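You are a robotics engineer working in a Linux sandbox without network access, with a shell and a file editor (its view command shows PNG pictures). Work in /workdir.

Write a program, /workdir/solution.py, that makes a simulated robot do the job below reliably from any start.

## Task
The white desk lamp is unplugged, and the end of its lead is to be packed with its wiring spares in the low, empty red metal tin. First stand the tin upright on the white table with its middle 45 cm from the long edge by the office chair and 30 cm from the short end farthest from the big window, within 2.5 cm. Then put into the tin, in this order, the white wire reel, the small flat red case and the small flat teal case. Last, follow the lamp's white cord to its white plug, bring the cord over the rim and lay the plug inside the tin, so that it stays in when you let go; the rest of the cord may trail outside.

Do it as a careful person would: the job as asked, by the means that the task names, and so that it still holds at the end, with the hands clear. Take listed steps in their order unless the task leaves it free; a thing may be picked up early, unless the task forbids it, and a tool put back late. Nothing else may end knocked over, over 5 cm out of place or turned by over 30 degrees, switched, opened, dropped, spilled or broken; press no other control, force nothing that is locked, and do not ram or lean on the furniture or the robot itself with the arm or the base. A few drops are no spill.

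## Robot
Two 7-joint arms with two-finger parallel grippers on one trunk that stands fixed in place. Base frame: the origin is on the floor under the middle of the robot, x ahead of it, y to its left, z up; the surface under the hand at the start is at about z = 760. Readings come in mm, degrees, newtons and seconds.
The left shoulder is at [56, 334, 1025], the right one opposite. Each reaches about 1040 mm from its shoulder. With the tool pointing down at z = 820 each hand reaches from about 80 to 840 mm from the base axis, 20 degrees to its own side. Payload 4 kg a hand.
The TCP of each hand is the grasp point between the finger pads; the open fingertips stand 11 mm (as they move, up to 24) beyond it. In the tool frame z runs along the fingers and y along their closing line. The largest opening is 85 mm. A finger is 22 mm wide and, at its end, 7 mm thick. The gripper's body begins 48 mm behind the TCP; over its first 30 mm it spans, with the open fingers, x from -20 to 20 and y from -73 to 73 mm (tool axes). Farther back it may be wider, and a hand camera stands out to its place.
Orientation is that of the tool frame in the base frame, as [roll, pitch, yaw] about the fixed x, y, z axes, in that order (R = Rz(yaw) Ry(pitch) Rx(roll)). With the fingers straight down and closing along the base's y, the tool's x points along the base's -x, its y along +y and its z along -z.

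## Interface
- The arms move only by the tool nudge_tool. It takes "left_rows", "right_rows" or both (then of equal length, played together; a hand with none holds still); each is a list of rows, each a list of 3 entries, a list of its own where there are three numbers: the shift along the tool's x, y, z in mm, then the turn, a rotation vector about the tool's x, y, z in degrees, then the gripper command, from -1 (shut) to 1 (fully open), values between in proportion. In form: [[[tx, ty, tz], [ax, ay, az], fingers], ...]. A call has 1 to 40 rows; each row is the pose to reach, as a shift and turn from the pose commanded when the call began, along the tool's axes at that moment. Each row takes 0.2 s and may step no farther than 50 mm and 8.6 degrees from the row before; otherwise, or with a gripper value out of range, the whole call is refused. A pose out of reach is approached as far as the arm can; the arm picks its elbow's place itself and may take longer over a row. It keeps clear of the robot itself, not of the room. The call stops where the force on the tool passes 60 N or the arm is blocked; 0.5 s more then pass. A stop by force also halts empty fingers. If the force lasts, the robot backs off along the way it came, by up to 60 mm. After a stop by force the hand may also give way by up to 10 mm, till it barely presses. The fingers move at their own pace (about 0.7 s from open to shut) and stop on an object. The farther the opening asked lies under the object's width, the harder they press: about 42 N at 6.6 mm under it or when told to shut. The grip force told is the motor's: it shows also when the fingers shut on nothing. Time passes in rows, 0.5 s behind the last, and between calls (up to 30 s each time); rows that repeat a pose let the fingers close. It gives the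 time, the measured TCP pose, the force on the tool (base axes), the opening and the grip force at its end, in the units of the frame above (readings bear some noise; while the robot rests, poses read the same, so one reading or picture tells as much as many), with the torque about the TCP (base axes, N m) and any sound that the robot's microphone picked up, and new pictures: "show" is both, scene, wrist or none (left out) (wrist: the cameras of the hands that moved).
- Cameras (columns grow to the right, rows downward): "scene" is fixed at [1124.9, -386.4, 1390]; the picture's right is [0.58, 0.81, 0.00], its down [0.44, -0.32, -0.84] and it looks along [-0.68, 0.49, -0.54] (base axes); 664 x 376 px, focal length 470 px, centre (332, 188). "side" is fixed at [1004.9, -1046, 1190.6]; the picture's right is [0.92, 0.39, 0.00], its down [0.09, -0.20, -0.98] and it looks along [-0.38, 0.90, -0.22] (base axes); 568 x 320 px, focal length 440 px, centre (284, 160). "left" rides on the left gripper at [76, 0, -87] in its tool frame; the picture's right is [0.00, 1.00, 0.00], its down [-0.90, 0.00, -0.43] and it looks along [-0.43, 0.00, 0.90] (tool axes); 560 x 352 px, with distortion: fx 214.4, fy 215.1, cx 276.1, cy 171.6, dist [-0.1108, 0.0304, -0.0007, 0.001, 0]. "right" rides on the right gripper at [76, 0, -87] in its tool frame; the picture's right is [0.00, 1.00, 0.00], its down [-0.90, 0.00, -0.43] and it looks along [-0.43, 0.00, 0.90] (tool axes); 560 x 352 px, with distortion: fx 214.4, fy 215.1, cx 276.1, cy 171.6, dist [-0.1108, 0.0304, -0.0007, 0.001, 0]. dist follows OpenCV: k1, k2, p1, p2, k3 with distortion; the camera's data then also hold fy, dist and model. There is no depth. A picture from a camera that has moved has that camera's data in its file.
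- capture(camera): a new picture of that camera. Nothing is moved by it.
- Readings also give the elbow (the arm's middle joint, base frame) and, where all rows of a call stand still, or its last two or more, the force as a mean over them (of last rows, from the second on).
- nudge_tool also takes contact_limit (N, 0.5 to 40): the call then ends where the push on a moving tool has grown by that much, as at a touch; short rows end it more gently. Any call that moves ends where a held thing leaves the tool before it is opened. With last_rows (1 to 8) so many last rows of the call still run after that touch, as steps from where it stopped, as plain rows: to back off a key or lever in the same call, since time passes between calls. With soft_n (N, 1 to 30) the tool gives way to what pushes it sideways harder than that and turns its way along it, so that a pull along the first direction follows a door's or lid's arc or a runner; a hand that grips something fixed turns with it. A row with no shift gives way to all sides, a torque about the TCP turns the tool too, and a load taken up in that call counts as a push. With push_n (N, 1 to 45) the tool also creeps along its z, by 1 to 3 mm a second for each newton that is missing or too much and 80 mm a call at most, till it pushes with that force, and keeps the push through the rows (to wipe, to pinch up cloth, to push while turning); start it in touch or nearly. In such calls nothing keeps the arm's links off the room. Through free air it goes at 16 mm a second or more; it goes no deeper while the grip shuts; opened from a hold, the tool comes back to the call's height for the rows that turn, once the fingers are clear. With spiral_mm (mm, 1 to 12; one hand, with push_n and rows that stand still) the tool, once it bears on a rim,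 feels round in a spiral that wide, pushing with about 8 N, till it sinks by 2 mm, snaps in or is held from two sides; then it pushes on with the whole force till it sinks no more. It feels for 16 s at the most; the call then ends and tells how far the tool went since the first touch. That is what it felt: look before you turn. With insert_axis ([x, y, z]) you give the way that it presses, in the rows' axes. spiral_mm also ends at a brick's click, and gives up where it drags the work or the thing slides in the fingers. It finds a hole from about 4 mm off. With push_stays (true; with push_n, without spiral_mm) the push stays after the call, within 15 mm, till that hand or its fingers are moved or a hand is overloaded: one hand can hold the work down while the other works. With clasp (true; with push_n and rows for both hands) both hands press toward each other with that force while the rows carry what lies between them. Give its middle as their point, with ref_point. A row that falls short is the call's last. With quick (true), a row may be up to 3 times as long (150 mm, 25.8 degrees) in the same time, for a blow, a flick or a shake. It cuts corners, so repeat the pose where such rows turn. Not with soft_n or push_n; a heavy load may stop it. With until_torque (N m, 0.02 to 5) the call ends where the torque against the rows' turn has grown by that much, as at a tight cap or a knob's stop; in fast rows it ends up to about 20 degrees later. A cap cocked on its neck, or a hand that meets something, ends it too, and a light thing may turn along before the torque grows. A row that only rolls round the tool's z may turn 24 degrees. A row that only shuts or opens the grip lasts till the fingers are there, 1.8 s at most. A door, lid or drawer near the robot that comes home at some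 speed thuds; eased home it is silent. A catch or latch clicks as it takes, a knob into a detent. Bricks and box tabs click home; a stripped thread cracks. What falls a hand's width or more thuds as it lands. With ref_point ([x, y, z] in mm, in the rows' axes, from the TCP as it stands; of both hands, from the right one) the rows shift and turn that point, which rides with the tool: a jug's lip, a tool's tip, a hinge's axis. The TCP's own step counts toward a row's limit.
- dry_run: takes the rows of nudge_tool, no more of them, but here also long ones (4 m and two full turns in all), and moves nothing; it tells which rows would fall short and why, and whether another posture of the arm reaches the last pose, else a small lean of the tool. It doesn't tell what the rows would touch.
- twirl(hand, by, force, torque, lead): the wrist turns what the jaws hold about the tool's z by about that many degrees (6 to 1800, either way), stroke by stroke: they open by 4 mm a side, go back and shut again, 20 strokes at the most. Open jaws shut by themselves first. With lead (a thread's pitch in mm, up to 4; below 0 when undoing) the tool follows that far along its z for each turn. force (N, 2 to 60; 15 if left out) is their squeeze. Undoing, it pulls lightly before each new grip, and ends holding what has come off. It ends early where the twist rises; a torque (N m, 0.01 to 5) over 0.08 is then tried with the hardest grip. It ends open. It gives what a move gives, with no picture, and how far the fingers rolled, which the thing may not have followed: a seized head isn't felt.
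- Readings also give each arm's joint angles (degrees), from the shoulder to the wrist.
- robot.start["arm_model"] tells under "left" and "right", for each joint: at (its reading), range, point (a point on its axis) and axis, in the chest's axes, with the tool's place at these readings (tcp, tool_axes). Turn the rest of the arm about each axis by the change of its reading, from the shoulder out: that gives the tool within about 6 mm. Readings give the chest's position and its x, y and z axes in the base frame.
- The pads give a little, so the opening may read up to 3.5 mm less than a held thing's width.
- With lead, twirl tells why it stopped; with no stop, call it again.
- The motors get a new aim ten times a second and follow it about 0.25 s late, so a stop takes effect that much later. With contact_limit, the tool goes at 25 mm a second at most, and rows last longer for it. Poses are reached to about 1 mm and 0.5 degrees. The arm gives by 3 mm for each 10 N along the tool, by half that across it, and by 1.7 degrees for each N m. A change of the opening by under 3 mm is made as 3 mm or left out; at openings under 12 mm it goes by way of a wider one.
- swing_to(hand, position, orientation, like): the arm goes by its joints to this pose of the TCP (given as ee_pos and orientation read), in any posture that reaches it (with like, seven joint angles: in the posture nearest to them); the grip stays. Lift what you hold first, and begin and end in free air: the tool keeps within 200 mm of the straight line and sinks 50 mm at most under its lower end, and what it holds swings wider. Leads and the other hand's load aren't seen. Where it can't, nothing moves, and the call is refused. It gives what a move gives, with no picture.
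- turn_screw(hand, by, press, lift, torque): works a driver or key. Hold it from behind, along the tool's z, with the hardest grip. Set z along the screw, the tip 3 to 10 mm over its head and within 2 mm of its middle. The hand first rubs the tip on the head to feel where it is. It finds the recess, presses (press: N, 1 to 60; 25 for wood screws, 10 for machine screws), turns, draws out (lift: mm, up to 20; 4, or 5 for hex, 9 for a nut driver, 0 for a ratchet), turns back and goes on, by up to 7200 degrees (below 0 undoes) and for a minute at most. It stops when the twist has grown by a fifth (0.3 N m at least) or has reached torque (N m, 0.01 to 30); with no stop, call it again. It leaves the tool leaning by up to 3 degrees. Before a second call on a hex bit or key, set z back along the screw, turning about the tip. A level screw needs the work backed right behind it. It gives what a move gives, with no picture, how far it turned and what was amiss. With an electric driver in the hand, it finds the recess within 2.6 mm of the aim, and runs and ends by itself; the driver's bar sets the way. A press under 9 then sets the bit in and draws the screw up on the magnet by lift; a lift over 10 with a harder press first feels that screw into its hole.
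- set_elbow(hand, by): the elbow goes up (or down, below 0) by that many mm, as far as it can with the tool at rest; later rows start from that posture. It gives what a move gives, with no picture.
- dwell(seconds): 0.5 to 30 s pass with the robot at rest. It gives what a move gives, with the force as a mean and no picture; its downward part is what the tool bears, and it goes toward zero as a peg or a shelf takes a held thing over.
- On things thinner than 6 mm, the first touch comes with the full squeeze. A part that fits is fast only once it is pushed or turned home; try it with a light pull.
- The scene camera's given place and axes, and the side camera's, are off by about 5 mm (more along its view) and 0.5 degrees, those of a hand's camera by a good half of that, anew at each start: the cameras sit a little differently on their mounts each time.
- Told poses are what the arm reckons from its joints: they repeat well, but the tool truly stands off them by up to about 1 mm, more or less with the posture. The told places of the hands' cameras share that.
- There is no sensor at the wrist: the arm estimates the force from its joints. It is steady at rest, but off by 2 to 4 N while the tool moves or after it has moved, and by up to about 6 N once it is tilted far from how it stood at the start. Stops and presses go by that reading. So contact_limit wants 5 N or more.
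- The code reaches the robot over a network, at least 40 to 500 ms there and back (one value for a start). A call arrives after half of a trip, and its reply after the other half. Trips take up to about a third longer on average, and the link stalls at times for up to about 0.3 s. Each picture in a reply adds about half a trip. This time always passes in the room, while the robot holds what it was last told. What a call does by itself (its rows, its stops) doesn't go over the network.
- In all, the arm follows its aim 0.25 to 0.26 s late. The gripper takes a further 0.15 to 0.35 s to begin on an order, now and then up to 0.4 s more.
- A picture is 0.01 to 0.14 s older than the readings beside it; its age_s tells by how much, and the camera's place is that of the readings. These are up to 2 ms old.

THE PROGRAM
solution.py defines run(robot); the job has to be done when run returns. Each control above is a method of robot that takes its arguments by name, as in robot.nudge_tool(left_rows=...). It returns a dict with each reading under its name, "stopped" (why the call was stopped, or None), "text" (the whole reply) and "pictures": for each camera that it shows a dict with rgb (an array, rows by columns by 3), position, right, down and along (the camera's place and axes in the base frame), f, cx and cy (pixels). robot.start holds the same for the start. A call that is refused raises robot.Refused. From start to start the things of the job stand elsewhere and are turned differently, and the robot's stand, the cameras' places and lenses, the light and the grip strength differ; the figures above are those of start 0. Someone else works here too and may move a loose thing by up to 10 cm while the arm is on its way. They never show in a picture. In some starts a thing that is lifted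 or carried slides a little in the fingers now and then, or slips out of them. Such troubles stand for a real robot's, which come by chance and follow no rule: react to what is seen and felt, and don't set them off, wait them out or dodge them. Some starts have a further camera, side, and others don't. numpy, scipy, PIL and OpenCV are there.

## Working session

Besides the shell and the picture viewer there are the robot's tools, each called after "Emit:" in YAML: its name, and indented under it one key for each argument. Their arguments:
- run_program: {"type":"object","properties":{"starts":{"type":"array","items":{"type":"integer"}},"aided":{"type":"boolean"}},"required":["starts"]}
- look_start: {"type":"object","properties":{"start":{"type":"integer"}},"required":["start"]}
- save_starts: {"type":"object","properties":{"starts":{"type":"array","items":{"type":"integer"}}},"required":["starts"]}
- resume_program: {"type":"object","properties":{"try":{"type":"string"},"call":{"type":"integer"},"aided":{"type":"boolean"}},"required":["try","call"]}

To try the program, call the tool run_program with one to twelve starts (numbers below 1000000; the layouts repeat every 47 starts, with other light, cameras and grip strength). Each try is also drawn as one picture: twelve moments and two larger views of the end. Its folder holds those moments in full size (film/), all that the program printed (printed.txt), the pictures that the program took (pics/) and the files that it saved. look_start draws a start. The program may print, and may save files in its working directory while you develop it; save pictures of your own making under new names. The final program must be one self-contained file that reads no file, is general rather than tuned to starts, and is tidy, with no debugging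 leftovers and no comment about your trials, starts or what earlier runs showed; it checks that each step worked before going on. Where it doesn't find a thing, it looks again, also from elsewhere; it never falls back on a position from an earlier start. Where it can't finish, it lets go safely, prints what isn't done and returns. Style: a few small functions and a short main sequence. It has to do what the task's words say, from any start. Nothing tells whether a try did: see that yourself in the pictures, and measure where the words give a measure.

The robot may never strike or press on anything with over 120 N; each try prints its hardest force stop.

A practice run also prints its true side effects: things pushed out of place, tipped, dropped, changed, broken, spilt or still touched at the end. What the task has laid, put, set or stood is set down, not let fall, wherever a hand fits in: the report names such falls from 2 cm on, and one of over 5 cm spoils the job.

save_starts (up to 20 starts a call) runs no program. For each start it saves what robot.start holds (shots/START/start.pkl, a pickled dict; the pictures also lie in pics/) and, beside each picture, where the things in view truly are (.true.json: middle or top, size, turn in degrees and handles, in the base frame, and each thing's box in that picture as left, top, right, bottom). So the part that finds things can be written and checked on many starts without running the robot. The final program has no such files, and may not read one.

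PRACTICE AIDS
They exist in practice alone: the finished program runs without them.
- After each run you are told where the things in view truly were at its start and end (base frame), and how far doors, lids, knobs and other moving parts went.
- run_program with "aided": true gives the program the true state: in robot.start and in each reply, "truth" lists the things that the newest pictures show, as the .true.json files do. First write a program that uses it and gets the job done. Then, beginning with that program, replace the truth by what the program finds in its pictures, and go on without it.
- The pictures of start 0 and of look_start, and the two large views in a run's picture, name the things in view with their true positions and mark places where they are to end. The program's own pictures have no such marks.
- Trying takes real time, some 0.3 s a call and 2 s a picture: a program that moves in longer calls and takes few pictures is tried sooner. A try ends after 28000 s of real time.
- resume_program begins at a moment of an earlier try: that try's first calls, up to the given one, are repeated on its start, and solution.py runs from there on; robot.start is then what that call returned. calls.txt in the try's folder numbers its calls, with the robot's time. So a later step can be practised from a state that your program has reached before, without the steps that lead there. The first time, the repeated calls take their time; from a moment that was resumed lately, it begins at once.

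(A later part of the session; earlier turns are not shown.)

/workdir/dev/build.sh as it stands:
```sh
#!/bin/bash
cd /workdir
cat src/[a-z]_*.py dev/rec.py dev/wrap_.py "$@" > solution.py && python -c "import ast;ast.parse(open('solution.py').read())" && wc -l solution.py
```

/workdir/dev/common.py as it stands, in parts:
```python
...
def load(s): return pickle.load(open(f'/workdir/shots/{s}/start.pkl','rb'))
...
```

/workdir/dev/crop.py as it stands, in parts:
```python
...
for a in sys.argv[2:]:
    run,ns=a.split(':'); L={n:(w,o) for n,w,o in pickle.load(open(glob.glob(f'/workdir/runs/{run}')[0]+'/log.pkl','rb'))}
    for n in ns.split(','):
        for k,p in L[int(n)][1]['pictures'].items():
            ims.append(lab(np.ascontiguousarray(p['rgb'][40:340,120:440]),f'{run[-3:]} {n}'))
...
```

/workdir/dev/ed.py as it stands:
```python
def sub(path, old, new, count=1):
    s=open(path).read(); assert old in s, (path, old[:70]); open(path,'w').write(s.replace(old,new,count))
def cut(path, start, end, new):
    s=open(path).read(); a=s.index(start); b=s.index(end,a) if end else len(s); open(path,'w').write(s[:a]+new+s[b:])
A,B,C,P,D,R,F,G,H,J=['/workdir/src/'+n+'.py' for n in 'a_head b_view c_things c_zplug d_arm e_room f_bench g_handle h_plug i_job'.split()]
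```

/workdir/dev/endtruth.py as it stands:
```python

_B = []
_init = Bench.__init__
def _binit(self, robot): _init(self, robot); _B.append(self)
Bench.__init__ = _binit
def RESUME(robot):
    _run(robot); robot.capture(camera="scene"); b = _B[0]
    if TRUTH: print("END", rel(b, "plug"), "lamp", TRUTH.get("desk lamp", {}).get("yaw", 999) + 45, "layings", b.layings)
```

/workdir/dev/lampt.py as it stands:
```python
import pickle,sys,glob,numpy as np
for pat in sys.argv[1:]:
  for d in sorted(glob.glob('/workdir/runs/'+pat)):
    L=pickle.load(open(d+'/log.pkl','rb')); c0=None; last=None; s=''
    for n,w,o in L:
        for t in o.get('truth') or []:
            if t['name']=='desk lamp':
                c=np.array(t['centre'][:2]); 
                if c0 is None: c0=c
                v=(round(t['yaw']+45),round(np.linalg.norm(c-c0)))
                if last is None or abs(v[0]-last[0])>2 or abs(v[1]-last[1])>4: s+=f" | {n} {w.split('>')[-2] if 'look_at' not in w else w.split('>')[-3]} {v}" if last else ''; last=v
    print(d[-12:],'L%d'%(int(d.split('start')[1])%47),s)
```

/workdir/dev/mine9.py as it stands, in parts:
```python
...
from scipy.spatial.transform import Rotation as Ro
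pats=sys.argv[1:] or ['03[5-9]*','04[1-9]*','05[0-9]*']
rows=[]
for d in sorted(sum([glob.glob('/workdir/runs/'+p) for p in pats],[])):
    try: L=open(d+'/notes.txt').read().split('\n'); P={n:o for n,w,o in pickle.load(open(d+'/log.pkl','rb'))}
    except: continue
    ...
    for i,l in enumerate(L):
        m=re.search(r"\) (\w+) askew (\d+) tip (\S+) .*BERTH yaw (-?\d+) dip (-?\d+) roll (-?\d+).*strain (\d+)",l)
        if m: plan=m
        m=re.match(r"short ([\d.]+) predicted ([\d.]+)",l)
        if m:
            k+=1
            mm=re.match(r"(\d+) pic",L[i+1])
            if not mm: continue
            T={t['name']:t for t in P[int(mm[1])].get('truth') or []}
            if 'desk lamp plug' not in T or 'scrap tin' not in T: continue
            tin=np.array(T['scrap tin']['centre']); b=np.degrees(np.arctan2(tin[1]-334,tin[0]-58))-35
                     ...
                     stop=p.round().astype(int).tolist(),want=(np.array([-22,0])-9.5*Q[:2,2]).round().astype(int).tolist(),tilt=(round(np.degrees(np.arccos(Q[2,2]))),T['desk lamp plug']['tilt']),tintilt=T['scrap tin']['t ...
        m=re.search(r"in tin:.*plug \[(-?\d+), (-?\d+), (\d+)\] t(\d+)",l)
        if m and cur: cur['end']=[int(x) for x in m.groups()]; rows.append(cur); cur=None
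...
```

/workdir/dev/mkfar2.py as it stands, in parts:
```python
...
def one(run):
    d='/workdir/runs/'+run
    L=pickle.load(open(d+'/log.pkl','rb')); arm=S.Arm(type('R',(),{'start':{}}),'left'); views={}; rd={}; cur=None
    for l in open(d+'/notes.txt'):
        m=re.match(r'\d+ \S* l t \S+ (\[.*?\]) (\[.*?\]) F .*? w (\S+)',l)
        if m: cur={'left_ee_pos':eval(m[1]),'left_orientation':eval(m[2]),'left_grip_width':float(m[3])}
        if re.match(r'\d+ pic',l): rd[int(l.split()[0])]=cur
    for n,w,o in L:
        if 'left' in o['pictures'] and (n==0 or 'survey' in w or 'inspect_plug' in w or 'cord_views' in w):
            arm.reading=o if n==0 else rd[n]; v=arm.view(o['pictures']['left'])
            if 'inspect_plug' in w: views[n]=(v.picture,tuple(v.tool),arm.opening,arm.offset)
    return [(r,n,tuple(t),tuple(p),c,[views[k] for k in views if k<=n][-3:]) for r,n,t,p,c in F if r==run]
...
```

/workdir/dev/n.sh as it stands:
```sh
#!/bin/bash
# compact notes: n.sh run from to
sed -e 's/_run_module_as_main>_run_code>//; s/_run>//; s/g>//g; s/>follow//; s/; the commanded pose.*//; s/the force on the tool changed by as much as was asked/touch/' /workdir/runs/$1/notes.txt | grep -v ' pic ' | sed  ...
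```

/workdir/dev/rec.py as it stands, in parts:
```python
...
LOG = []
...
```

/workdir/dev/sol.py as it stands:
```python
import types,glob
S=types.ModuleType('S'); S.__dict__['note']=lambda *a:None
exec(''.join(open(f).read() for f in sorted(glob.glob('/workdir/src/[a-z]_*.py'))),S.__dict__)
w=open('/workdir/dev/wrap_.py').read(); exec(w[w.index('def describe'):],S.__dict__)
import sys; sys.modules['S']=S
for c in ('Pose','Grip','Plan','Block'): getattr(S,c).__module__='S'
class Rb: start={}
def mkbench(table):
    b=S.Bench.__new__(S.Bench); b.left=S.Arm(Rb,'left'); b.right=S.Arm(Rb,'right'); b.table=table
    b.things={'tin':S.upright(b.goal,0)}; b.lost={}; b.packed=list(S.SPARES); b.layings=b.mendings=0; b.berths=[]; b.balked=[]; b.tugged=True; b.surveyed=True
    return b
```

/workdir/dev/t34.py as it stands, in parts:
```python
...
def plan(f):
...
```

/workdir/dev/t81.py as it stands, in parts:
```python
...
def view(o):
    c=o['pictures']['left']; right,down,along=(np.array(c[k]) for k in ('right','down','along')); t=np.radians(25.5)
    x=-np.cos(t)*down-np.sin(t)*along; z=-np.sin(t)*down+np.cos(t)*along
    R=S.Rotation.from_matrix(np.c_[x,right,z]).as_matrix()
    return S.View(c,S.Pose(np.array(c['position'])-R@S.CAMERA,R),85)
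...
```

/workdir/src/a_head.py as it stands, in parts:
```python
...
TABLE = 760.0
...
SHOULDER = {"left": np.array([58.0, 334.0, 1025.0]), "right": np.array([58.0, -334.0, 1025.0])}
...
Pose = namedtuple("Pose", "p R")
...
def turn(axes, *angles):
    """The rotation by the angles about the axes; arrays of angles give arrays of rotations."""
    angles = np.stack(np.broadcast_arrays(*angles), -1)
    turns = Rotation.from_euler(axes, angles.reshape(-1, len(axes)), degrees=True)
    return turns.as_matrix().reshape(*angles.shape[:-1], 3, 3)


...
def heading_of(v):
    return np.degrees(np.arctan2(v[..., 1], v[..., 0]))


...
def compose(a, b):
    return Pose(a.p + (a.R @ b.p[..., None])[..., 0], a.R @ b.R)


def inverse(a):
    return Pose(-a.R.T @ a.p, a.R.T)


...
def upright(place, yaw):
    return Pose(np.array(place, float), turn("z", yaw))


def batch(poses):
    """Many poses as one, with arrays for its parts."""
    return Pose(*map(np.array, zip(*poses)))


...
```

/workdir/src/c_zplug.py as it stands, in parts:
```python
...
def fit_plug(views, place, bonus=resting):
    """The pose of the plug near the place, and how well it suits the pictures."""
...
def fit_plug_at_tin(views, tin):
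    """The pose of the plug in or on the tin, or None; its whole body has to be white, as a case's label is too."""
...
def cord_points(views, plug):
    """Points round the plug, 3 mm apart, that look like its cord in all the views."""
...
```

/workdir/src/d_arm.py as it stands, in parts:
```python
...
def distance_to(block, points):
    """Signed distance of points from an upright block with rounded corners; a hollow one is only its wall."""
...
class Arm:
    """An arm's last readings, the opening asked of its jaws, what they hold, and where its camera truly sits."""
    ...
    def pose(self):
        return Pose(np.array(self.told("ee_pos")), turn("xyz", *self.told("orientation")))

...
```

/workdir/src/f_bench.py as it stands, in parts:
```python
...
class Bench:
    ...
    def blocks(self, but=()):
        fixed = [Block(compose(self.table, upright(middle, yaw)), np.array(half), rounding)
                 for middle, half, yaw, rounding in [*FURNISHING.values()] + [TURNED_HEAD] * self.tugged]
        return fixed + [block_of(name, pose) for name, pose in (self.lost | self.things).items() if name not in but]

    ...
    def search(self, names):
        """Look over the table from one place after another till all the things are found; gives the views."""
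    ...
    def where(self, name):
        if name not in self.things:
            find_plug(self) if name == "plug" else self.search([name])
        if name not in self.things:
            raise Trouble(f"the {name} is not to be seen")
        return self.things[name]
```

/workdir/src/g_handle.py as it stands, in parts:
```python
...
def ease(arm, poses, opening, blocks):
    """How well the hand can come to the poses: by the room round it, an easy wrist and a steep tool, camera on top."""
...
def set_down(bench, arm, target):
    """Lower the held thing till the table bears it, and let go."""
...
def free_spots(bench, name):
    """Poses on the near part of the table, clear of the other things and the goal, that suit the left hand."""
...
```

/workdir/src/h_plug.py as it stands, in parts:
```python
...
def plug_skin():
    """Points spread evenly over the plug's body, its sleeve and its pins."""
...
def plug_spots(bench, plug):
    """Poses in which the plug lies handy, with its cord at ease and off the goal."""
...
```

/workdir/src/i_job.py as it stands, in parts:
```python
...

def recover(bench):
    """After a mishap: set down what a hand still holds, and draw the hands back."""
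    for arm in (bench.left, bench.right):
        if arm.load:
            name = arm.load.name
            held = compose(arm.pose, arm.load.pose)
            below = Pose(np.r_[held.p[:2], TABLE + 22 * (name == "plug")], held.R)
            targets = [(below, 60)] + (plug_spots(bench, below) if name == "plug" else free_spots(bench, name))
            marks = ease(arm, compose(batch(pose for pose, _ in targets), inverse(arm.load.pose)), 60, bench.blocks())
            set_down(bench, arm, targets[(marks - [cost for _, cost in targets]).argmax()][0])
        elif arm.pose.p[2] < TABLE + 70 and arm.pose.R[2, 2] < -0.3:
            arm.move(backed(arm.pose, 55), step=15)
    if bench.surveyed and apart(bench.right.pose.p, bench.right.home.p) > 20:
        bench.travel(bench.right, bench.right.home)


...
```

View /workdir/tmp/a.png

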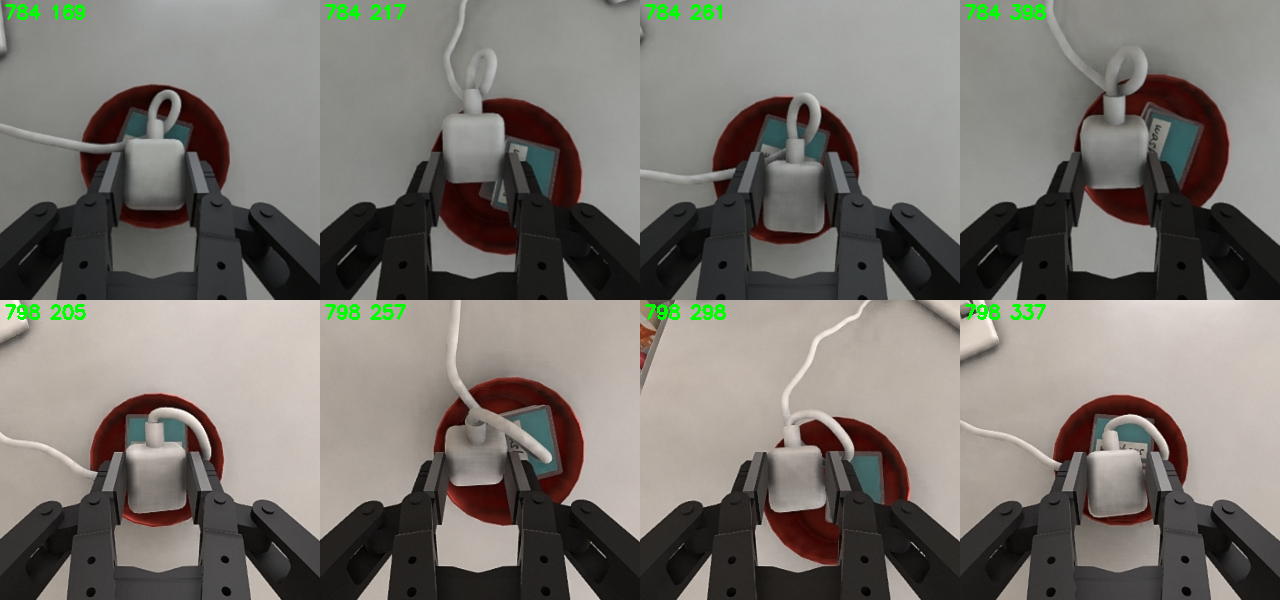

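```bash
cd /workdir/dev; grep -l "fits2.pkl" *.py | head; cat > fits3.py <<'E'
from sol import *
import pickle,re,numpy as np
from multiprocessing import Pool
def one(d):
    try: L=open(d+'/notes.txt').read().split('\n'); LOG=pickle.load(open(d+'/log.pkl','rb'))
    except: return []
    P={n:(w,o) for n,w,o in LOG}; out=[]; pics=[]; arm=S.Arm(Rb,'left'); V={}
    for n,w,o in LOG:
        if 'left' in o['pictures'] and 'left_ee_pos' in o:
            arm.reading=o
            if 'inspect' in w or arm.trust<=0.5: V[n]=arm.view(o['pictures']['left'])
    k=0; cur=None; last=None
    for i,l in enumerate(L):
        m=re.match(r"(\d+) pic .*inspect_(plug|tin)",l)
        if m: pics.append((int(m[1]),m[2]))
        m=re.search(r"\) (\w+) askew (\d+) tip (\S+) .*BERTH yaw (-?\d+) dip (-?\d+) roll (-?\d+).*strain (\d+)",l)
        if m: plan=m; last=pics[-3:]
        m=re.match(r"short ([\d.]+) predicted ([\d.]+)",l)
        if m:
            k+=1; mm=re.match(r"(\d+) pic",L[i+1])
            if not mm or len(last)<3: continue
            T={t['name']:t for t in P[int(mm[1])][1].get('truth') or []}
            T0={t['name']:t for n,_ in last for t in P[n][1].get('truth') or []}
            if 'desk lamp plug' not in T or 'scrap tin' not in T or 'desk lamp plug' not in T0: continue
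            tin=np.array([*T['scrap tin']['centre'][:2],760.]); b=S.heading_of(tin-S.SHOULDER['left'])-35
            views=[V[n] for n,_ in last]
            if last[-1][1]=='tin': plug=S.fit_plug_at_tin(views,S.upright([*T0['scrap tin']['centre'][:2],760],b))
            else: plug,_=S.fit_plug(views,np.array(T0['desk lamp plug']['centre'])+[0,0,5])
            if plug is None: continue
            cord=S.cord_points(views,plug)
            cur=dict(run=d.split('/')[-1].replace('start',''),L=int(d.split('start')[1])%47,k=k,grip=plan[1],berth=(int(plan[4]),int(plan[5]),int(plan[6])),strain=int(plan[7]),short=float(m[1]),src=last[-1][1],
                stop=(np.array(T['desk lamp plug']['centre'])-tin)@S.turn('z',b),plug=tuple(plug),cord=cord,tin=tin,pics=last,pic=int(mm[1]))
        m=re.search(r"in tin:.*plug \[(-?\d+), (-?\d+), (\d+)\] t(\d+)",l)
        if m and cur: cur['end']=[int(x) for x in m.groups()]; out.append(cur); cur=None
    return out
ds=sorted(sum([glob.glob('/workdir/runs/'+p) for p in ['03[5-9]*','04[1-9]*','05[0-9]*']],[]))
with Pool(4) as P: R=sum(P.map(one,ds,1),[])
pickle.dump(R,open('fits3.pkl','wb')); print(len(R))
E
time python fits3.py
```

```text
mkfar2.py
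mkfits.py
t40.py
t52.py
t54.pymultiprocessing.pool.RemoteTraceback: 
"""
Traceback (most recent call last):
  File "/workdir/dev/fits3.py", line 26, in one
    views=[V[n] for n,_ in last]
           ~^^^
KeyError: 121
"""

The above exception was the direct cause of the following exception:

Traceback (most recent call last):
  File "/workdir/dev/fits3.py", line 37, in <module>
    with Pool(4) as P: R=sum(P.map(one,ds,1),[])
                             ~~~~~^^^^^^^^^^
KeyError: 121

real	0m8.887s
user	0m12.019s
sys	0m3.950s
```

```bash
cd /workdir/dev; python - <<'E'
import pickle
L=pickle.load(open('/workdir/runs/055_start784/log.pkl','rb'))
n,w,o=L[30]; print(n,w,list(o)[:40])
E
grep -n "View(" mkfits.py | head -3; grep -n "def views\|def mkview" *.py | head
```

```text
142 g>pack>shows_in_tin>g>check_tin>look_at>look ['stopped', 'text', 'taken', 'truth', 'pictures']
mk_far.py:6:def mkview(p,off):
t30.py:7:def mkview(p,off):
```

```bash
cd /workdir/dev; cat mkfits.py | cut -c1-200
```

```text
import os; os.environ['OMP_NUM_THREADS']=os.environ['OPENBLAS_NUM_THREADS']='1'
from sol import *
from common import *
import re
from multiprocessing import Pool
def one(d):
    L=pickle.load(open(d+'/log.pkl','rb')); arm=S.Arm(Rb,'left'); views={}; first=[]
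    rd={}; cur=None
    for l in open(d+'/notes.txt'):
        m=re.match(r'\d+ \S* l t \S+ (\[.*?\]) (\[.*?\]) F .*? w (\S+)',l)
        if m: cur={'left_ee_pos':eval(m[1]),'left_orientation':eval(m[2]),'left_grip_width':float(m[3])}
        if re.match(r'\d+ pic',l): rd[int(l.split()[0])]=cur
    for n,w,o in L:
        if 'left' in o['pictures'] and (n==0 or 'survey' in w or 'inspect_plug' in w or 'cord_views' in w):
            arm.reading=o if n==0 else rd[n]; views[n]=arm.view(o['pictures']['left'])
            if 'inspect_plug' not in w and n<40: first.append(views[n])
    table=S.find_table(first); out=[]; pics=[]
    for l in open(d+'/notes.txt'):
        if ' pic ' in l and 'inspect_plug' in l: pics.append(int(l.split()[0]))
        if l.startswith('   plug ['):
            p=np.array(re.findall(r'-?[\d.]+',l)[:3],float); vs=[views[n] for n in pics[-3:]]
            pose,s=S.fit_plug(vs,table.p+table.R@p)
            if s>1.35: out.append((d.split('/')[-1],pics[-1],table,pose,S.cord_points(vs,pose)))
    return out
if __name__=='__main__':
    old=pickle.load(open('fits2.pkl','rb')) if os.path.exists('fits2.pkl') else []
    ds=[d for p in sys.argv[1:] for d in sorted(glob.glob('/workdir/runs/'+p))]
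    with Pool(4) as P: old+=sum(P.map(one,ds),[])
    pickle.dump(old,open('fits2.pkl','wb')); print(len(old))
```

```bash
cd /workdir/dev; python - <<'E'
s=open('fits3.py').read()
a=s.index("    for n,w,o in LOG:\n        if 'left'"); b=s.index("    k=0; cur=None")
s=s[:a]+'''    rd={}; c=None
    for l in L:
        m=re.match(r'\\d+ \\S* l t \\S+ (\\[.*?\\]) (\\[.*?\\]) F .*? w (\\S+)',l)
        if m: c={'left_ee_pos':eval(m[1]),'left_orientation':eval(m[2]),'left_grip_width':float(m[3])}
        if re.match(r'\\d+ pic',l): rd[int(l.split()[0])]=c
    for n,w,o in LOG:
        if 'left' in o['pictures'] and (n==0 or 'survey' in w or 'inspect' in w) and (n==0 or rd[n]):
            arm.reading=o if n==0 else rd[n]; V[n]=arm.view(o['pictures']['left'])
'''+s[b:]
s="import os; os.environ['OMP_NUM_THREADS']=os.environ['OPENBLAS_NUM_THREADS']='1'\n"+s.replace("views=[V[n] for n,_ in last]","views=[V[n] for n,_ in last if n in V]")
open('fits3.py','w').write(s)
E
time python fits3.py
```

```text
163
real	3m44.822s
user	7m10.719s
sys	0m5.419s
```

```bash
cd /workdir/dev; cat > t61.py <<'E'
from sol import *
import pickle,numpy as np
F=pickle.load(open('fits3.pkl','rb'))
skin=S.plug_skin()[::4]
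def need(P):
    x,y,z=(P+[-22,0,0]).T
    r=np.hypot(x,y)
    wall,stack=np.clip((r-38)/0.115,20,60),np.clip(52+8*(x+3),20,52)
    return np.where(r<56,np.maximum(wall,stack),0)-z
def hook(f,rad):
    plug=S.Pose(*f['plug']); c=(f['cord']-plug.p)@plug.R
    return c[np.linalg.norm(c-[25,0,0],axis=1)<rad]
rows=[]
for f in F:
    Q=S.turn('ZYX',f['berth'][0],-f['berth'][1],f['berth'][2]); base=need(skin@Q.T).max()-9.5*Q[2,2]
    c=hook(f,45); h=np.sort(need(c@Q.T))[::-1]; ch=(h[4] if len(h)>4 else 0)-9.5*Q[2,2]
    rows.append((f,base,ch))
for src in ('plug','tin'):
  print(src)
  for lo,hi in ((0,45),(45,55),(55,60),(60,65),(65,70),(70,75),(75,120)):
    x=[r for r in rows if lo<=r[2]<hi and r[0]['src']==src]
    if x: print(' cord',lo,hi,len(x),'stop-base %.1f'%np.median([r[0]['stop'][2]-r[1] for r in x]),'ok',sum(r[0]['end'][2]<=60 and np.hypot(*r[0]['end'][:2])<36 for r in x),sorted(r[0]['L'] for r in x) if lo>=60 else '')
E
python t61.py
```

```text
plug
 cord 0 45 72 stop-base 7.2 ok 57 
 cord 45 55 21 stop-base 4.5 ok 13 
 cord 55 60 14 stop-base 11.9 ok 11 
 cord 60 65 5 stop-base 15.9 ok 2 [24, 24, 24, 24, 24]
 cord 65 70 1 stop-base 0.4 ok 1 [10]
 cord 70 75 3 stop-base 4.4 ok 3 [10, 24, 32]
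tin
 cord 0 45 7 stop-base 13.3 ok 2 
 cord 45 55 16 stop-base 16.3 ok 5 
 cord 55 60 6 stop-base 12.6 ok 6 
 cord 60 65 5 stop-base 4.6 ok 4 [14, 20, 24, 24, 24]
 cord 65 70 3 stop-base 17.6 ok 1 [7, 12, 27]
 cord 70 75 1 stop-base 2.3 ok 0 [7]
 cord 75 120 2 stop-base 10.9 ok 1 [7, 31]
```

```bash
cd /workdir/dev; python - <<'E'
from ed import *
s=open(J).read()
a=s.index("def recover(bench):"); b=s.index("        elif arm.pose.p[2] < TABLE + 70")
s=s[:a]+'''def put_aside(bench, arm):
    """Set down what the hand holds, on an open spot or straight below it if nothing stands there."""
    name, held = arm.load.name, compose(arm.pose, arm.load.pose)
    below = Pose(np.r_[held.p[:2], TABLE + 22 * (name == "plug")], held.R)
    crowded = min(distance_to(block, below.p) for block in bench.blocks()) < 35
    targets = [(below, 60 + 200 * crowded)] + (plug_spots(bench, below) if name == "plug" else free_spots(bench, name))
    marks = ease(arm, compose(batch(pose for pose, _ in targets), inverse(arm.load.pose)), 60, bench.blocks())
    set_down(bench, arm, targets[(marks - [cost for _, cost in targets]).argmax()][0])


def recover(bench):
    """After a mishap: set down what a hand still holds, and draw the hands back."""
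    for arm in (bench.left, bench.right):
        if arm.load:
            put_aside(bench, arm)
'''+s[b:]
open(J,'w').write(s)
E
bash build.sh dev/endtruth.py; awk 'length>120' ../src/i_job.py | grep -v "note("; sed -n '/^def put_aside/,/^def next_step/p' ../src/i_job.py
```

```text
1619 solution.py
def put_aside(bench, arm):
    """Set down what the hand holds, on an open spot or straight below it if nothing stands there."""
    name, held = arm.load.name, compose(arm.pose, arm.load.pose)
    below = Pose(np.r_[held.p[:2], TABLE + 22 * (name == "plug")], held.R)
    crowded = min(distance_to(block, below.p) for block in bench.blocks()) < 35
    targets = [(below, 60 + 200 * crowded)] + (plug_spots(bench, below) if name == "plug" else free_spots(bench, name))
    marks = ease(arm, compose(batch(pose for pose, _ in targets), inverse(arm.load.pose)), 60, bench.blocks())
    set_down(bench, arm, targets[(marks - [cost for _, cost in targets]).argmax()][0])


def recover(bench):
    """After a mishap: set down what a hand still holds, and draw the hands back."""
    for arm in (bench.left, bench.right):
        if arm.load:
            put_aside(bench, arm)
        elif arm.pose.p[2] < TABLE + 70 and arm.pose.R[2, 2] < -0.3:
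            arm.move(backed(arm.pose, 55), step=15)
    if bench.surveyed and apart(bench.right.pose.p, bench.right.home.p) > 20:
        bench.travel(bench.right, bench.right.home)


def next_step(bench):
```

Emit:
run_program:
  starts: [781,759,762,776,764,765,772,791,789,795,766,779]
  aided: true

```text
start 781: the program ran to its end; ended at 616 s after 277 calls; force stops 0; side effects: none; picture: runs/056_start781/film.png
truly, at the start (base frame, mm): scrap tin middle [832.0, 122.0, 790.0], turned 7.0 degrees; art table top top [1117.0, -368.0, 760.0], turned -45.0 degrees; wire reel middle [811.0, -118.0, 770.0], turned 13.0 degrees; clip case middle [562.0, -69.0, 767.0], turned -164.0 degrees; washer case middle [780.0, -49.0, 767.0], turned 132.0 degrees; desk lamp plug middle [1004.0, 562.0, 781.0], turned -123.0 degrees
truly, at the end (base frame, mm): scrap tin middle [788.0, 186.0, 790.0], turned 24.0 degrees; wire reel middle [799.0, 176.0, 774.0], turned -62.0 degrees; clip case middle [798.0, 178.0, 791.0], turned -136.0 degrees; washer case middle [801.0, 178.0, 805.0], turned -130.0 degrees; desk lamp plug middle [787.0, 204.0, 812.0], turned 45.0 degrees
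truly, parts that move: desk lamp head turns from 0 (shut) to 70 (open) degrees: -0 at the start, -0 to -0 on the way, -0 at the end; desk lamp switch slides from 0 (shut) to 16 (open) mm: 0 at the start, 0 to 0 on the way, 0 at the end; stapler arm turns from 0 (shut) to 9 (open) degrees: -0 at the start, -0 to -0 on the way, -0 at the end
Trouble in laying the plug into the tin: the plug doesn't go down into the tin.
Trouble in laying the plug into the tin: the plug left the fingers.
Trouble in laying the plug into the tin: the plug left the fingers.
The tin stands at its place, packed.
END plug [-14, 12, 52] t14 lamp 4.0 layings 0

start 759: the program ran to its end; ended at 272 s after 164 calls; force stops 0; side effects: none; picture: runs/056_start759/film.png
truly, at the start (base frame, mm): scrap tin middle [350.0, -46.0, 790.0], turned 5.0 degrees; art table top top [1082.0, -473.0, 760.0], turned -45.0 degrees; wire reel middle [721.0, -114.0, 770.0], turned 37.0 degrees; clip case middle [612.0, -141.0, 767.0], turned -63.0 degrees; washer case middle [600.0, -33.0, 767.0], turned 80.0 degrees; desk lamp plug middle [925.0, 390.0, 781.0], turned -135.0 degrees
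truly, at the end (base frame, mm): scrap tin middle [752.0, 71.0, 790.0], turned 49.0 degrees; wire reel middle [758.0, 58.0, 774.0], turned 12.0 degrees; clip case middle [759.0, 60.0, 791.0], turned -147.0 degrees; washer case middle [757.0, 56.0, 805.0], turned 21.0 degrees; desk lamp plug middle [742.0, 95.0, 814.0], turned -146.0 degrees
truly, parts that move: desk lamp head turns from 0 (shut) to 70 (open) degrees: -0 at the start, -0 to -0 on the way, -0 at the end; desk lamp switch slides from 0 (shut) to 16 (open) mm: 0 at the start, 0 to 0 on the way, 0 at the end
Trouble in putting the teal case into the tin: the teal case isn't as it was last seen.
The tin stands at its place, packed.
END plug [-25, 5, 54] t123 lamp 0.0 layings 1

start 762: the program ran to its end; ended at 428 s after 231 calls; force stops 0; side effects: none; picture: runs/056_start762/film.png
truly, at the start (base frame, mm): scrap tin middle [721.0, -74.0, 790.0], turned -10.0 degrees; wire reel middle [586.0, -276.0, 770.0], turned -26.0 degrees; clip case middle [495.0, 197.0, 767.0], turned 62.0 degrees; washer case middle [598.0, -152.0, 767.0], turned -25.0 degrees; desk lamp plug middle [932.0, 107.0, 779.0], turned 32.0 degrees
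truly, at the end (base frame, mm): scrap tin middle [786.0, 108.0, 790.0], turned 4.0 degrees; wire reel middle [794.0, 96.0, 774.0], turned -29.0 degrees; clip case middle [794.0, 98.0, 791.0], turned 38.0 degrees; washer case middle [796.0, 96.0, 805.0], turned 38.0 degrees; desk lamp plug middle [778.0, 114.0, 820.0], turned 74.0 degrees
truly, parts that move: desk lamp head turns from 0 (shut) to 70 (open) degrees: -0 at the start, -0 to -0 on the way, -0 at the end; desk lamp switch slides from 0 (shut) to 16 (open) mm: 0 at the start, 0 to 0 on the way, 0 at the end; stapler arm turns from 0 (shut) to 9 (open) degrees: -0 at the start, -0 to -0 on the way, -0 at the end
Trouble in putting the teal case into the tin: the teal case isn't as it was last seen.
Trouble in putting the teal case into the tin: the teal case isn't as it was last seen.
Trouble in laying the plug into the tin: the grip on the plug is 44 mm wide.
Trouble in laying the plug into the tin: the grip on the plug is 46 mm wide.
The tin stands at its place, packed.
END plug [-10, -3, 60] t13 lamp 15.0 layings 1

start 776: the program ran to its end; ended at 279 s after 167 calls; force stops 0; side effects: none; picture: runs/056_start776/film.png
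truly, at the start (base frame, mm): scrap tin middle [537.0, 190.0, 790.0], turned 46.0 degrees; art table top top [1153.0, -403.0, 760.0], turned -45.0 degrees; wire reel middle [682.0, -165.0, 770.0], turned 48.0 degrees; clip case middle [450.0, -57.0, 767.0], turned 28.0 degrees; washer case middle [793.0, -45.0, 767.0], turned -151.0 degrees; desk lamp plug middle [1035.0, 521.0, 780.0], turned -135.0 degrees
truly, at the end (base frame, mm): scrap tin middle [816.0, 143.0, 790.0], turned 52.0 degrees; wire reel middle [825.0, 136.0, 774.0], turned 52.0 degrees; clip case middle [826.0, 134.0, 791.0], turned 47.0 degrees; washer case middle [828.0, 134.0, 805.0], turned -133.0 degrees; desk lamp plug middle [799.0, 153.0, 813.0], turned -124.0 degrees
truly, parts that move: desk lamp head turns from 0 (shut) to 70 (open) degrees: -0 at the start, -0 to -0 on the way, -0 at the end; desk lamp switch slides from 0 (shut) to 16 (open) mm: 0 at the start, 0 to 0 on the way, 0 at the end
The tin stands at its place, packed.
END plug [-19, -6, 53] t3 lamp 40.0 layings 1

start 764: the program ran to its end; ended at 442 s after 248 calls; force stops 0; side effects: none; picture: runs/056_start764/film.png
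truly, at the start (base frame, mm): scrap tin middle [721.0, -78.0, 790.0], turned -24.0 degrees; art table top top [1117.0, -509.0, 760.0], turned -45.0 degrees; wire reel middle [529.0, -188.0, 770.0], turned -110.0 degrees; clip case middle [508.0, -48.0, 767.0], turned -7.0 degrees; washer case middle [828.0, -231.0, 767.0], turned -126.0 degrees; desk lamp plug middle [1004.0, 420.0, 781.0], turned -98.0 degrees; thread spool middle [750.0, -424.0, 782.0], turned -45.0 degrees
truly, at the end (base frame, mm): scrap tin middle [788.0, 38.0, 790.0], turned -8.0 degrees; art table top top [1117.0, -509.0, 760.0], turned -45.0 degrees; wire reel middle [794.0, 28.0, 774.0], turned -125.0 degrees; clip case middle [795.0, 28.0, 791.0], turned -147.0 degrees; washer case middle [796.0, 25.0, 805.0], turned -147.0 degrees; desk lamp plug middle [781.0, 62.0, 820.0], turned 41.0 degrees
truly, parts that move: desk lamp head turns from 0 (shut) to 70 (open) degrees: -0 at the start, -0 to -0 on the way, -0 at the end; desk lamp switch slides from 0 (shut) to 16 (open) mm: 0 at the start, 0 to 0 on the way, 0 at the end; stapler arm turns from 0 (shut) to 9 (open) degrees: -0 at the start, -0 to -0 on the way, -0 at the end
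Trouble in putting the red case into the tin: the red case left the fingers.
Trouble in laying the plug into the tin: the plug left the fingers.
The tin stands at its place, packed.
END plug [-24, 7, 60] t20 lamp 0.0 layings 1

start 765: the program ran to its end; ended at 498 s after 250 calls; force stops 0; side effects: none; picture: runs/056_start765/film.png
truly, at the start (base frame, mm): scrap tin middle [755.0, 47.0, 790.0], turned -89.0 degrees; art table top top [1117.0, -438.0, 760.0], turned -45.0 degrees; wire reel middle [534.0, -231.0, 770.0], turned -60.0 degrees; clip case middle [530.0, -2.0, 767.0], turned 169.0 degrees; washer case middle [805.0, -213.0, 767.0], turned 57.0 degrees; desk lamp plug middle [1004.0, 492.0, 781.0], turned -111.0 degrees; thread spool middle [750.0, -353.0, 782.0], turned -45.0 degrees
truly, at the end (base frame, mm): scrap tin middle [786.0, 108.0, 790.0], turned -121.0 degrees; wire reel middle [788.0, 95.0, 774.0], turned -106.0 degrees; clip case middle [786.0, 95.0, 791.0], turned -177.0 degrees; washer case middle [786.0, 92.0, 805.0], turned 5.0 degrees; desk lamp plug middle [787.0, 125.0, 808.0], turned -3.0 degrees
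truly, parts that move: desk lamp head turns from 0 (shut) to 70 (open) degrees: -0 at the start, -0 to -0 on the way, -0 at the end; desk lamp switch slides from 0 (shut) to 16 (open) mm: 0 at the start, 0 to 0 on the way, 0 at the end
Trouble in standing the tin at its place: the tin isn't as it was last seen.
Trouble in laying the plug into the tin: the fingers met something at the plug.
Trouble in laying the plug into the tin: the grip on the plug is 0 mm wide.
The tin stands at its place, packed.
END plug [-13, 11, 48] t23 lamp 21.0 layings 1

start 772: the program ran to its end; ended at 402 s after 213 calls; force stops 0; side effects: none; picture: runs/056_start772/film.png
truly, at the start (base frame, mm): scrap tin middle [547.0, 182.0, 790.0], turned -79.0 degrees; art table top top [1117.0, -438.0, 760.0], turned -45.0 degrees; wire reel middle [543.0, -165.0, 770.0], turned 0.0 degrees; clip case middle [359.0, 41.0, 767.0], turned 42.0 degrees; washer case middle [882.0, -150.0, 767.0], turned -26.0 degrees; desk lamp plug middle [1005.0, 493.0, 781.0], turned 170.0 degrees
truly, at the end (base frame, mm): scrap tin middle [795.0, 101.0, 790.0], turned -61.0 degrees; wire reel middle [806.0, 92.0, 774.0], turned 10.0 degrees; clip case middle [806.0, 94.0, 791.0], turned 57.0 degrees; washer case middle [809.0, 94.0, 805.0], turned 65.0 degrees; desk lamp plug middle [780.0, 120.0, 813.0], turned 155.0 degrees
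truly, parts that move: desk lamp head turns from 0 (shut) to 70 (open) degrees: -0 at the start, -0 to -0 on the way, -0 at the end; desk lamp switch slides from 0 (shut) to 16 (open) mm: 0 at the start, 0 to 0 on the way, -0 at the end; stapler arm turns from 0 (shut) to 9 (open) degrees: -0 at the start, -0 to -0 on the way, -0 at the end
Trouble in putting the red case into the tin: the red case isn't as it was last seen.
Trouble in laying the plug into the tin: the plug doesn't lie down in the tin.
The tin stands at its place, packed.
END plug [-24, 0, 53] t50 lamp 0.0 layings 2

start 791: the program ran to its end; ended at 788 s after 398 calls; force stops 0; side effects: none; picture: runs/056_start791/film.png
truly, at the start (base frame, mm): scrap tin middle [438.0, 36.0, 790.0], turned 65.0 degrees; wire reel middle [533.0, -97.0, 770.0], turned 161.0 degrees; clip case middle [636.0, -147.0, 767.0], turned -107.0 degrees; washer case middle [776.0, -223.0, 767.0], turned -141.0 degrees; desk lamp plug middle [973.0, 462.0, 779.0], turned 142.0 degrees
truly, at the end (base frame, mm): scrap tin middle [748.0, 74.0, 790.0], turned 124.0 degrees; wire reel middle [760.0, 67.0, 774.0], turned 156.0 degrees; clip case middle [759.0, 68.0, 791.0], turned -113.0 degrees; washer case middle [763.0, 71.0, 805.0], turned -102.0 degrees; desk lamp plug middle [727.0, 86.0, 811.0], turned 168.0 degrees
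truly, parts that move: desk lamp head turns from 0 (shut) to 70 (open) degrees: -0 at the start, -0 to -0 on the way, -0 at the end; desk lamp switch slides from 0 (shut) to 16 (open) mm: 0 at the start, 0 to 0 on the way, 0 at the end; stapler arm turns from 0 (shut) to 9 (open) degrees: -0 at the start, -0 to -0 on the way, -0 at the end
Trouble in putting the reel into the tin: the reel isn't as it was last seen.
Trouble in laying the plug into the tin: the plug doesn't lie down in the tin.
Trouble in laying the plug into the tin: the plug lies askew in the fingers.
Trouble in laying the plug into the tin: the grip on the plug is 27 mm wide.
Trouble in laying the plug into the tin: the grip on the plug is 26 mm wide.
The tin stands at its place, packed.
END plug [-22, -11, 51] t28 lamp 0.0 layings 2

start 789: the program ran to its end; ended at 495 s after 235 calls; force stops 0; side effects: none; picture: runs/056_start789/film.png
truly, at the start (base frame, mm): scrap tin middle [566.0, 258.0, 790.0], turned 39.0 degrees; art table top top [1117.0, -368.0, 760.0], turned -45.0 degrees; wire reel middle [771.0, -151.0, 770.0], turned 53.0 degrees; clip case middle [479.0, 105.0, 767.0], turned -154.0 degrees; washer case middle [710.0, -219.0, 767.0], turned -44.0 degrees; desk lamp plug middle [1005.0, 563.0, 781.0], turned 33.0 degrees
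truly, at the end (base frame, mm): scrap tin middle [788.0, 169.0, 790.0], turned 39.0 degrees; art table top top [1117.0, -368.0, 760.0], turned -45.0 degrees; wire reel middle [796.0, 159.0, 774.0], turned -26.0 degrees; clip case middle [797.0, 159.0, 791.0], turned -140.0 degrees; washer case middle [797.0, 156.0, 805.0], turned -144.0 degrees; desk lamp plug middle [784.0, 186.0, 817.0], turned -25.0 degrees
truly, parts that move: desk lamp head turns from 0 (shut) to 70 (open) degrees: -0 at the start, -0 to -0 on the way, -0 at the end; desk lamp switch slides from 0 (shut) to 16 (open) mm: 0 at the start, 0 to 0 on the way, 0 at the end
Trouble in putting the teal case into the tin: the teal case isn't as it was last seen.
Trouble in laying the plug into the tin: the plug doesn't go down into the tin.
The tin stands at its place, packed.
END plug [-15, 9, 57] t119 lamp 0.0 layings 1

start 795: the program ran to its end; ended at 849 s after 421 calls; force stops 0; side effects: none; picture: runs/056_start795/film.png
truly, at the start (base frame, mm): scrap tin middle [774.0, 13.0, 790.0], turned 66.0 degrees; art table top top [1117.0, -438.0, 760.0], turned -45.0 degrees; wire reel middle [500.0, 59.0, 770.0], turned -128.0 degrees; clip case middle [672.0, -177.0, 767.0], turned 139.0 degrees; washer case middle [697.0, -72.0, 767.0], turned -177.0 degrees; desk lamp plug middle [862.0, 177.0, 781.0], turned -127.0 degrees
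truly, at the end (base frame, mm): scrap tin middle [787.0, 109.0, 790.0], turned 131.0 degrees; art table top top [1117.0, -438.0, 760.0], turned -45.0 degrees; wire reel middle [801.0, 108.0, 774.0], turned -82.0 degrees; clip case middle [800.0, 108.0, 791.0], turned -94.0 degrees; washer case middle [803.0, 104.0, 806.0], turned -103.0 degrees; desk lamp plug middle [766.0, 119.0, 806.0], turned 167.0 degrees
truly, parts that move: desk lamp head turns from 0 (shut) to 70 (open) degrees: -0 at the start, -0 to -0 on the way, -0 at the end; desk lamp switch slides from 0 (shut) to 16 (open) mm: 0 at the start, 0 to 0 on the way, 0 at the end; stapler arm turns from 0 (shut) to 9 (open) degrees: -0 at the start, -0 to -0 on the way, -0 at the end
Trouble in putting the reel into the tin: the reel isn't as it was last seen.
Trouble in laying the plug into the tin: the plug doesn't lie down in the tin.
Trouble in laying the plug into the tin: the plug lies askew in the fingers.
Trouble in laying the plug into the tin: the plug doesn't lie down in the tin.
Trouble in laying the plug into the tin: the grip on the plug is 0 mm wide.
Trouble in laying the plug into the tin: the grip on the plug is 0 mm wide.
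Trouble in standing the tin at its place: the fingers met something at the tin.
The tin stands at its place, packed.
END plug [-21, -11, 46] t27 lamp 0.0 layings 3

start 766: the program ran to its end; ended at 326 s after 174 calls; force stops 0; side effects: none; picture: runs/056_start766/film.png
truly, at the start (base frame, mm): scrap tin middle [767.0, -34.0, 790.0], turned -53.0 degrees; wire reel middle [560.0, 31.0, 770.0], turned -105.0 degrees; clip case middle [619.0, -85.0, 767.0], turned 85.0 degrees; washer case middle [680.0, -285.0, 767.0], turned 31.0 degrees; desk lamp plug middle [982.0, 460.0, 776.0], turned -67.0 degrees
truly, at the end (base frame, mm): scrap tin middle [746.0, 63.0, 790.0], turned -40.0 degrees; wire reel middle [754.0, 52.0, 774.0], turned -129.0 degrees; clip case middle [754.0, 52.0, 791.0], turned 36.0 degrees; washer case middle [755.0, 50.0, 805.0], turned 34.0 degrees; desk lamp plug middle [746.0, 79.0, 819.0], turned 35.0 degrees
truly, parts that move: desk lamp head turns from 0 (shut) to 70 (open) degrees: -0 at the start, -0 to -0 on the way, -0 at the end; desk lamp switch slides from 0 (shut) to 16 (open) mm: 0 at the start, 0 to 0 on the way, 0 at the end
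The tin stands at its place, packed.
END plug [-13, 9, 59] t28 lamp 10.0 layings 1

start 779: the program ran to its end; ended at 354 s after 175 calls; force stops 0; side effects: none; picture: runs/056_start779/film.png
truly, at the start (base frame, mm): scrap tin middle [538.0, 76.0, 790.0], turned 180.0 degrees; art table top top [1082.0, -403.0, 760.0], turned -45.0 degrees; wire reel middle [593.0, -261.0, 770.0], turned -9.0 degrees; clip case middle [675.0, -12.0, 767.0], turned -164.0 degrees; washer case middle [832.0, -151.0, 767.0], turned -143.0 degrees; desk lamp plug middle [889.0, 147.0, 779.0], turned -136.0 degrees; thread spool middle [714.0, -318.0, 782.0], turned -45.0 degrees
truly, at the end (base frame, mm): scrap tin middle [746.0, 142.0, 790.0], turned -162.0 degrees; art table top top [1082.0, -403.0, 760.0], turned -45.0 degrees; wire reel middle [755.0, 131.0, 774.0], turned -16.0 degrees; clip case middle [755.0, 132.0, 791.0], turned -139.0 degrees; washer case middle [757.0, 129.0, 805.0], turned -138.0 degrees; desk lamp plug middle [731.0, 162.0, 820.0], turned 156.0 degrees
truly, parts that move: desk lamp head turns from 0 (shut) to 70 (open) degrees: -0 at the start, -0 to -0 on the way, -0 at the end; desk lamp switch slides from 0 (shut) to 16 (open) mm: 0 at the start, 0 to 0 on the way, 0 at the end; stapler arm turns from 0 (shut) to 9 (open) degrees: -0 at the start, -0 to -0 on the way, -0 at the end
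The tin stands at its place, packed.
END plug [-25, 1, 60] t43 lamp 0.0 layings 1
```

```bash
cd /workdir/dev; python lampt.py '056_*' | grep '|'; bash n.sh 056_start776 > /tmp/n.txt; k=$(grep -n ">> lay_plug" /tmp/n.txt | head -1 | cut -d: -f1); sed -n "$((k+5)),$((k+26))p" /tmp/n.txt | cut -c1-205
```

```text
056_start762 L10  | 122 inspect_plug (9, 12) | 209 lower_plug (15, 20)
056_start765 L13  | 179 inspect_plug (7, 9) | 203 lower_plug (21, 26)
056_start766 L14  | 152 lower_plug (10, 13)
056_start776 L24  | 125 inspect_plug (12, 15) | 146 lower_plug (40, 54)
056_start781 L29  | 138 inspect_plug (4, 3)
103 fresh_pluinspect_plulook_at>travel>move l t 164.9 [985.5, 429.2, 848.1] [-180.0, -57.6, 33.7] F [-1.1, -2.1, -0.1] w 85.0 0.1 [8, 78, 22, 31, 33, 32, -68] 1109  
104 fresh_pluinspect_plulook_at>travel>move l t 167.3 [921.2, 500.4, 851.5] [-179.8, -39.7, 10.9] F [0.8, -2.1, 0.3] w 85.0 0.1 [-20, 69, -28, 43, 40, 34, -19] 1180  
105 fresh_pluinspect_plulook_at>travel>move l t 168.8 [918.9, 501.7, 841.6] [179.5, -39.5, 11.3] F [-0.1, -2.9, -0.1] w 85.0 0.0 [-20, 69, -28, 44, 40, 33, -19] 1176  
   plug [179.9 868.3  30. ] boot 180.6 pitch -21.2 roll -3.0 up 0.9 score 245.4 err [ 1.8 -0.2  1.1] 1.8 tilt 23
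>> plan_move plug
   plan ('left', 78, 57.7, [280.0, 454.0, 69.0], 'mark', -99.0) end askew 11 tip -10,-8 tilt 58 lean 32 twist 68 gap 22 BERTH yaw 135 dip 0 roll 30 tilt 18 lean 0 twist 9 strain 136
>> fetch_plug
>> plan_move plug
   plan ('left', 40, 43.0, [168.0, 640.0, 30.0], 'mark', -83.3) CORD askew 0 tip -32,-11 tilt 50 lean -0 twist 26 gap 17 strain 5
107 fetch_plutake>travel>move l t 173.7 [923.3, 506.2, 849.4] [-180.0, -49.8, 38.6] F [1.1, -1.0, 0.8] w 85.0 0.0 [2, 69, 13, 46, 36, 31, -66] 1175  
108 fetch_plutake>travel>move l t 174.5 [923.7, 506.3, 826.7] [-179.6, -50.3, 38.8] F [1.0, -2.6, 1.0] w 85.0 0.1 [3, 71, 15, 46, 37, 29, -69] 1160  
confirm_plug 2.3 [-2.1 -2.5  0. ]
110 lay_plufetch_plutake>grip l t 176.5 [922.4, 506.3, 823.5] [-179.4, -50.0, 38.6] F [0.3, -3.4, -0.1] w 39.9 0.1 [3, 71, 15, 46, 37, 29, -69] 1159  
111 lay_plufetch_plutake>move l t 177.2 [938.0, 515.2, 810.4] [179.7, -50.2, 38.9] F [0.9, -2.8, 0.2] w 39.9 0.2 [1, 75, 13, 40, 36, 30, -66] 1135  
112 lay_plufetch_plutake>feel l t 179.6 [961.1, 537.1, 783.3] [-180.0, -50.1, 38.8] F [-2.3, -3.4, 2.4] w 39.9 0.4 [-3, 83, 10, 24, 33, 36, -59] 1074  
114 lay_plufetch_plutake>grip l t 181.3 [961.9, 537.0, 784.6] [-179.9, -50.0, 38.7] F [0.8, -3.1, 2.4] w 4.9 43.5 [-3, 83, 9, 23, 33, 37, -58] 1072  
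115 lay_plufetch_plutake>move l t 183.3 [961.8, 538.2, 825.4] [-179.7, -49.7, 38.6] F [1.2, -3.5, -1.3] w 4.9 44.0 [-4, 80, 8, 23, 32, 39, -55] 1097  
116 fetch_pluset_down>travel>move l t 184.7 [961.5, 536.8, 849.7] [-179.7, -49.7, 38.6] F [2.1, -5.8, -2.3] w 4.9 44.0 [-4, 78, 7, 23, 32, 41, -53] 1111  
117 fetch_pluset_down>travel>move l t 189.1 [880.1, 438.9, 849.4] [-180.0, -25.1, 7.2] F [4.3, -1.8, -3.2] w 4.9 44.0 [-12, 68, -20, 34, 21, 55, -7] 1183  
118 fetch_pluset_down>travel>move l t 194.7 [797.5, 339.2, 851.0] [179.8, -49.9, 75.2] F [0.6, -2.1, -1.3] w 4.9 44.0 [23, 76, 24, 30, 28, 78, -98] 1127  
119 fetch_pluset_down>travel>move l t 196.5 [797.6, 339.6, 813.1] [179.8, -49.9, 75.2] F [-0.9, -0.9, -0.3] w 4.9 43.5 [23, 79, 24, 31, 28, 76, -100] 1106  
120 lay_plufetch_pluset_down>feel l t 198.5 [798.3, 339.1, 784.7] [-179.7, -50.3, 74.7] F [1.9, -1.4, 0.8] w 4.9 43.5 [23, 82, 24, 29, 27, 76, -102] 1083  
```

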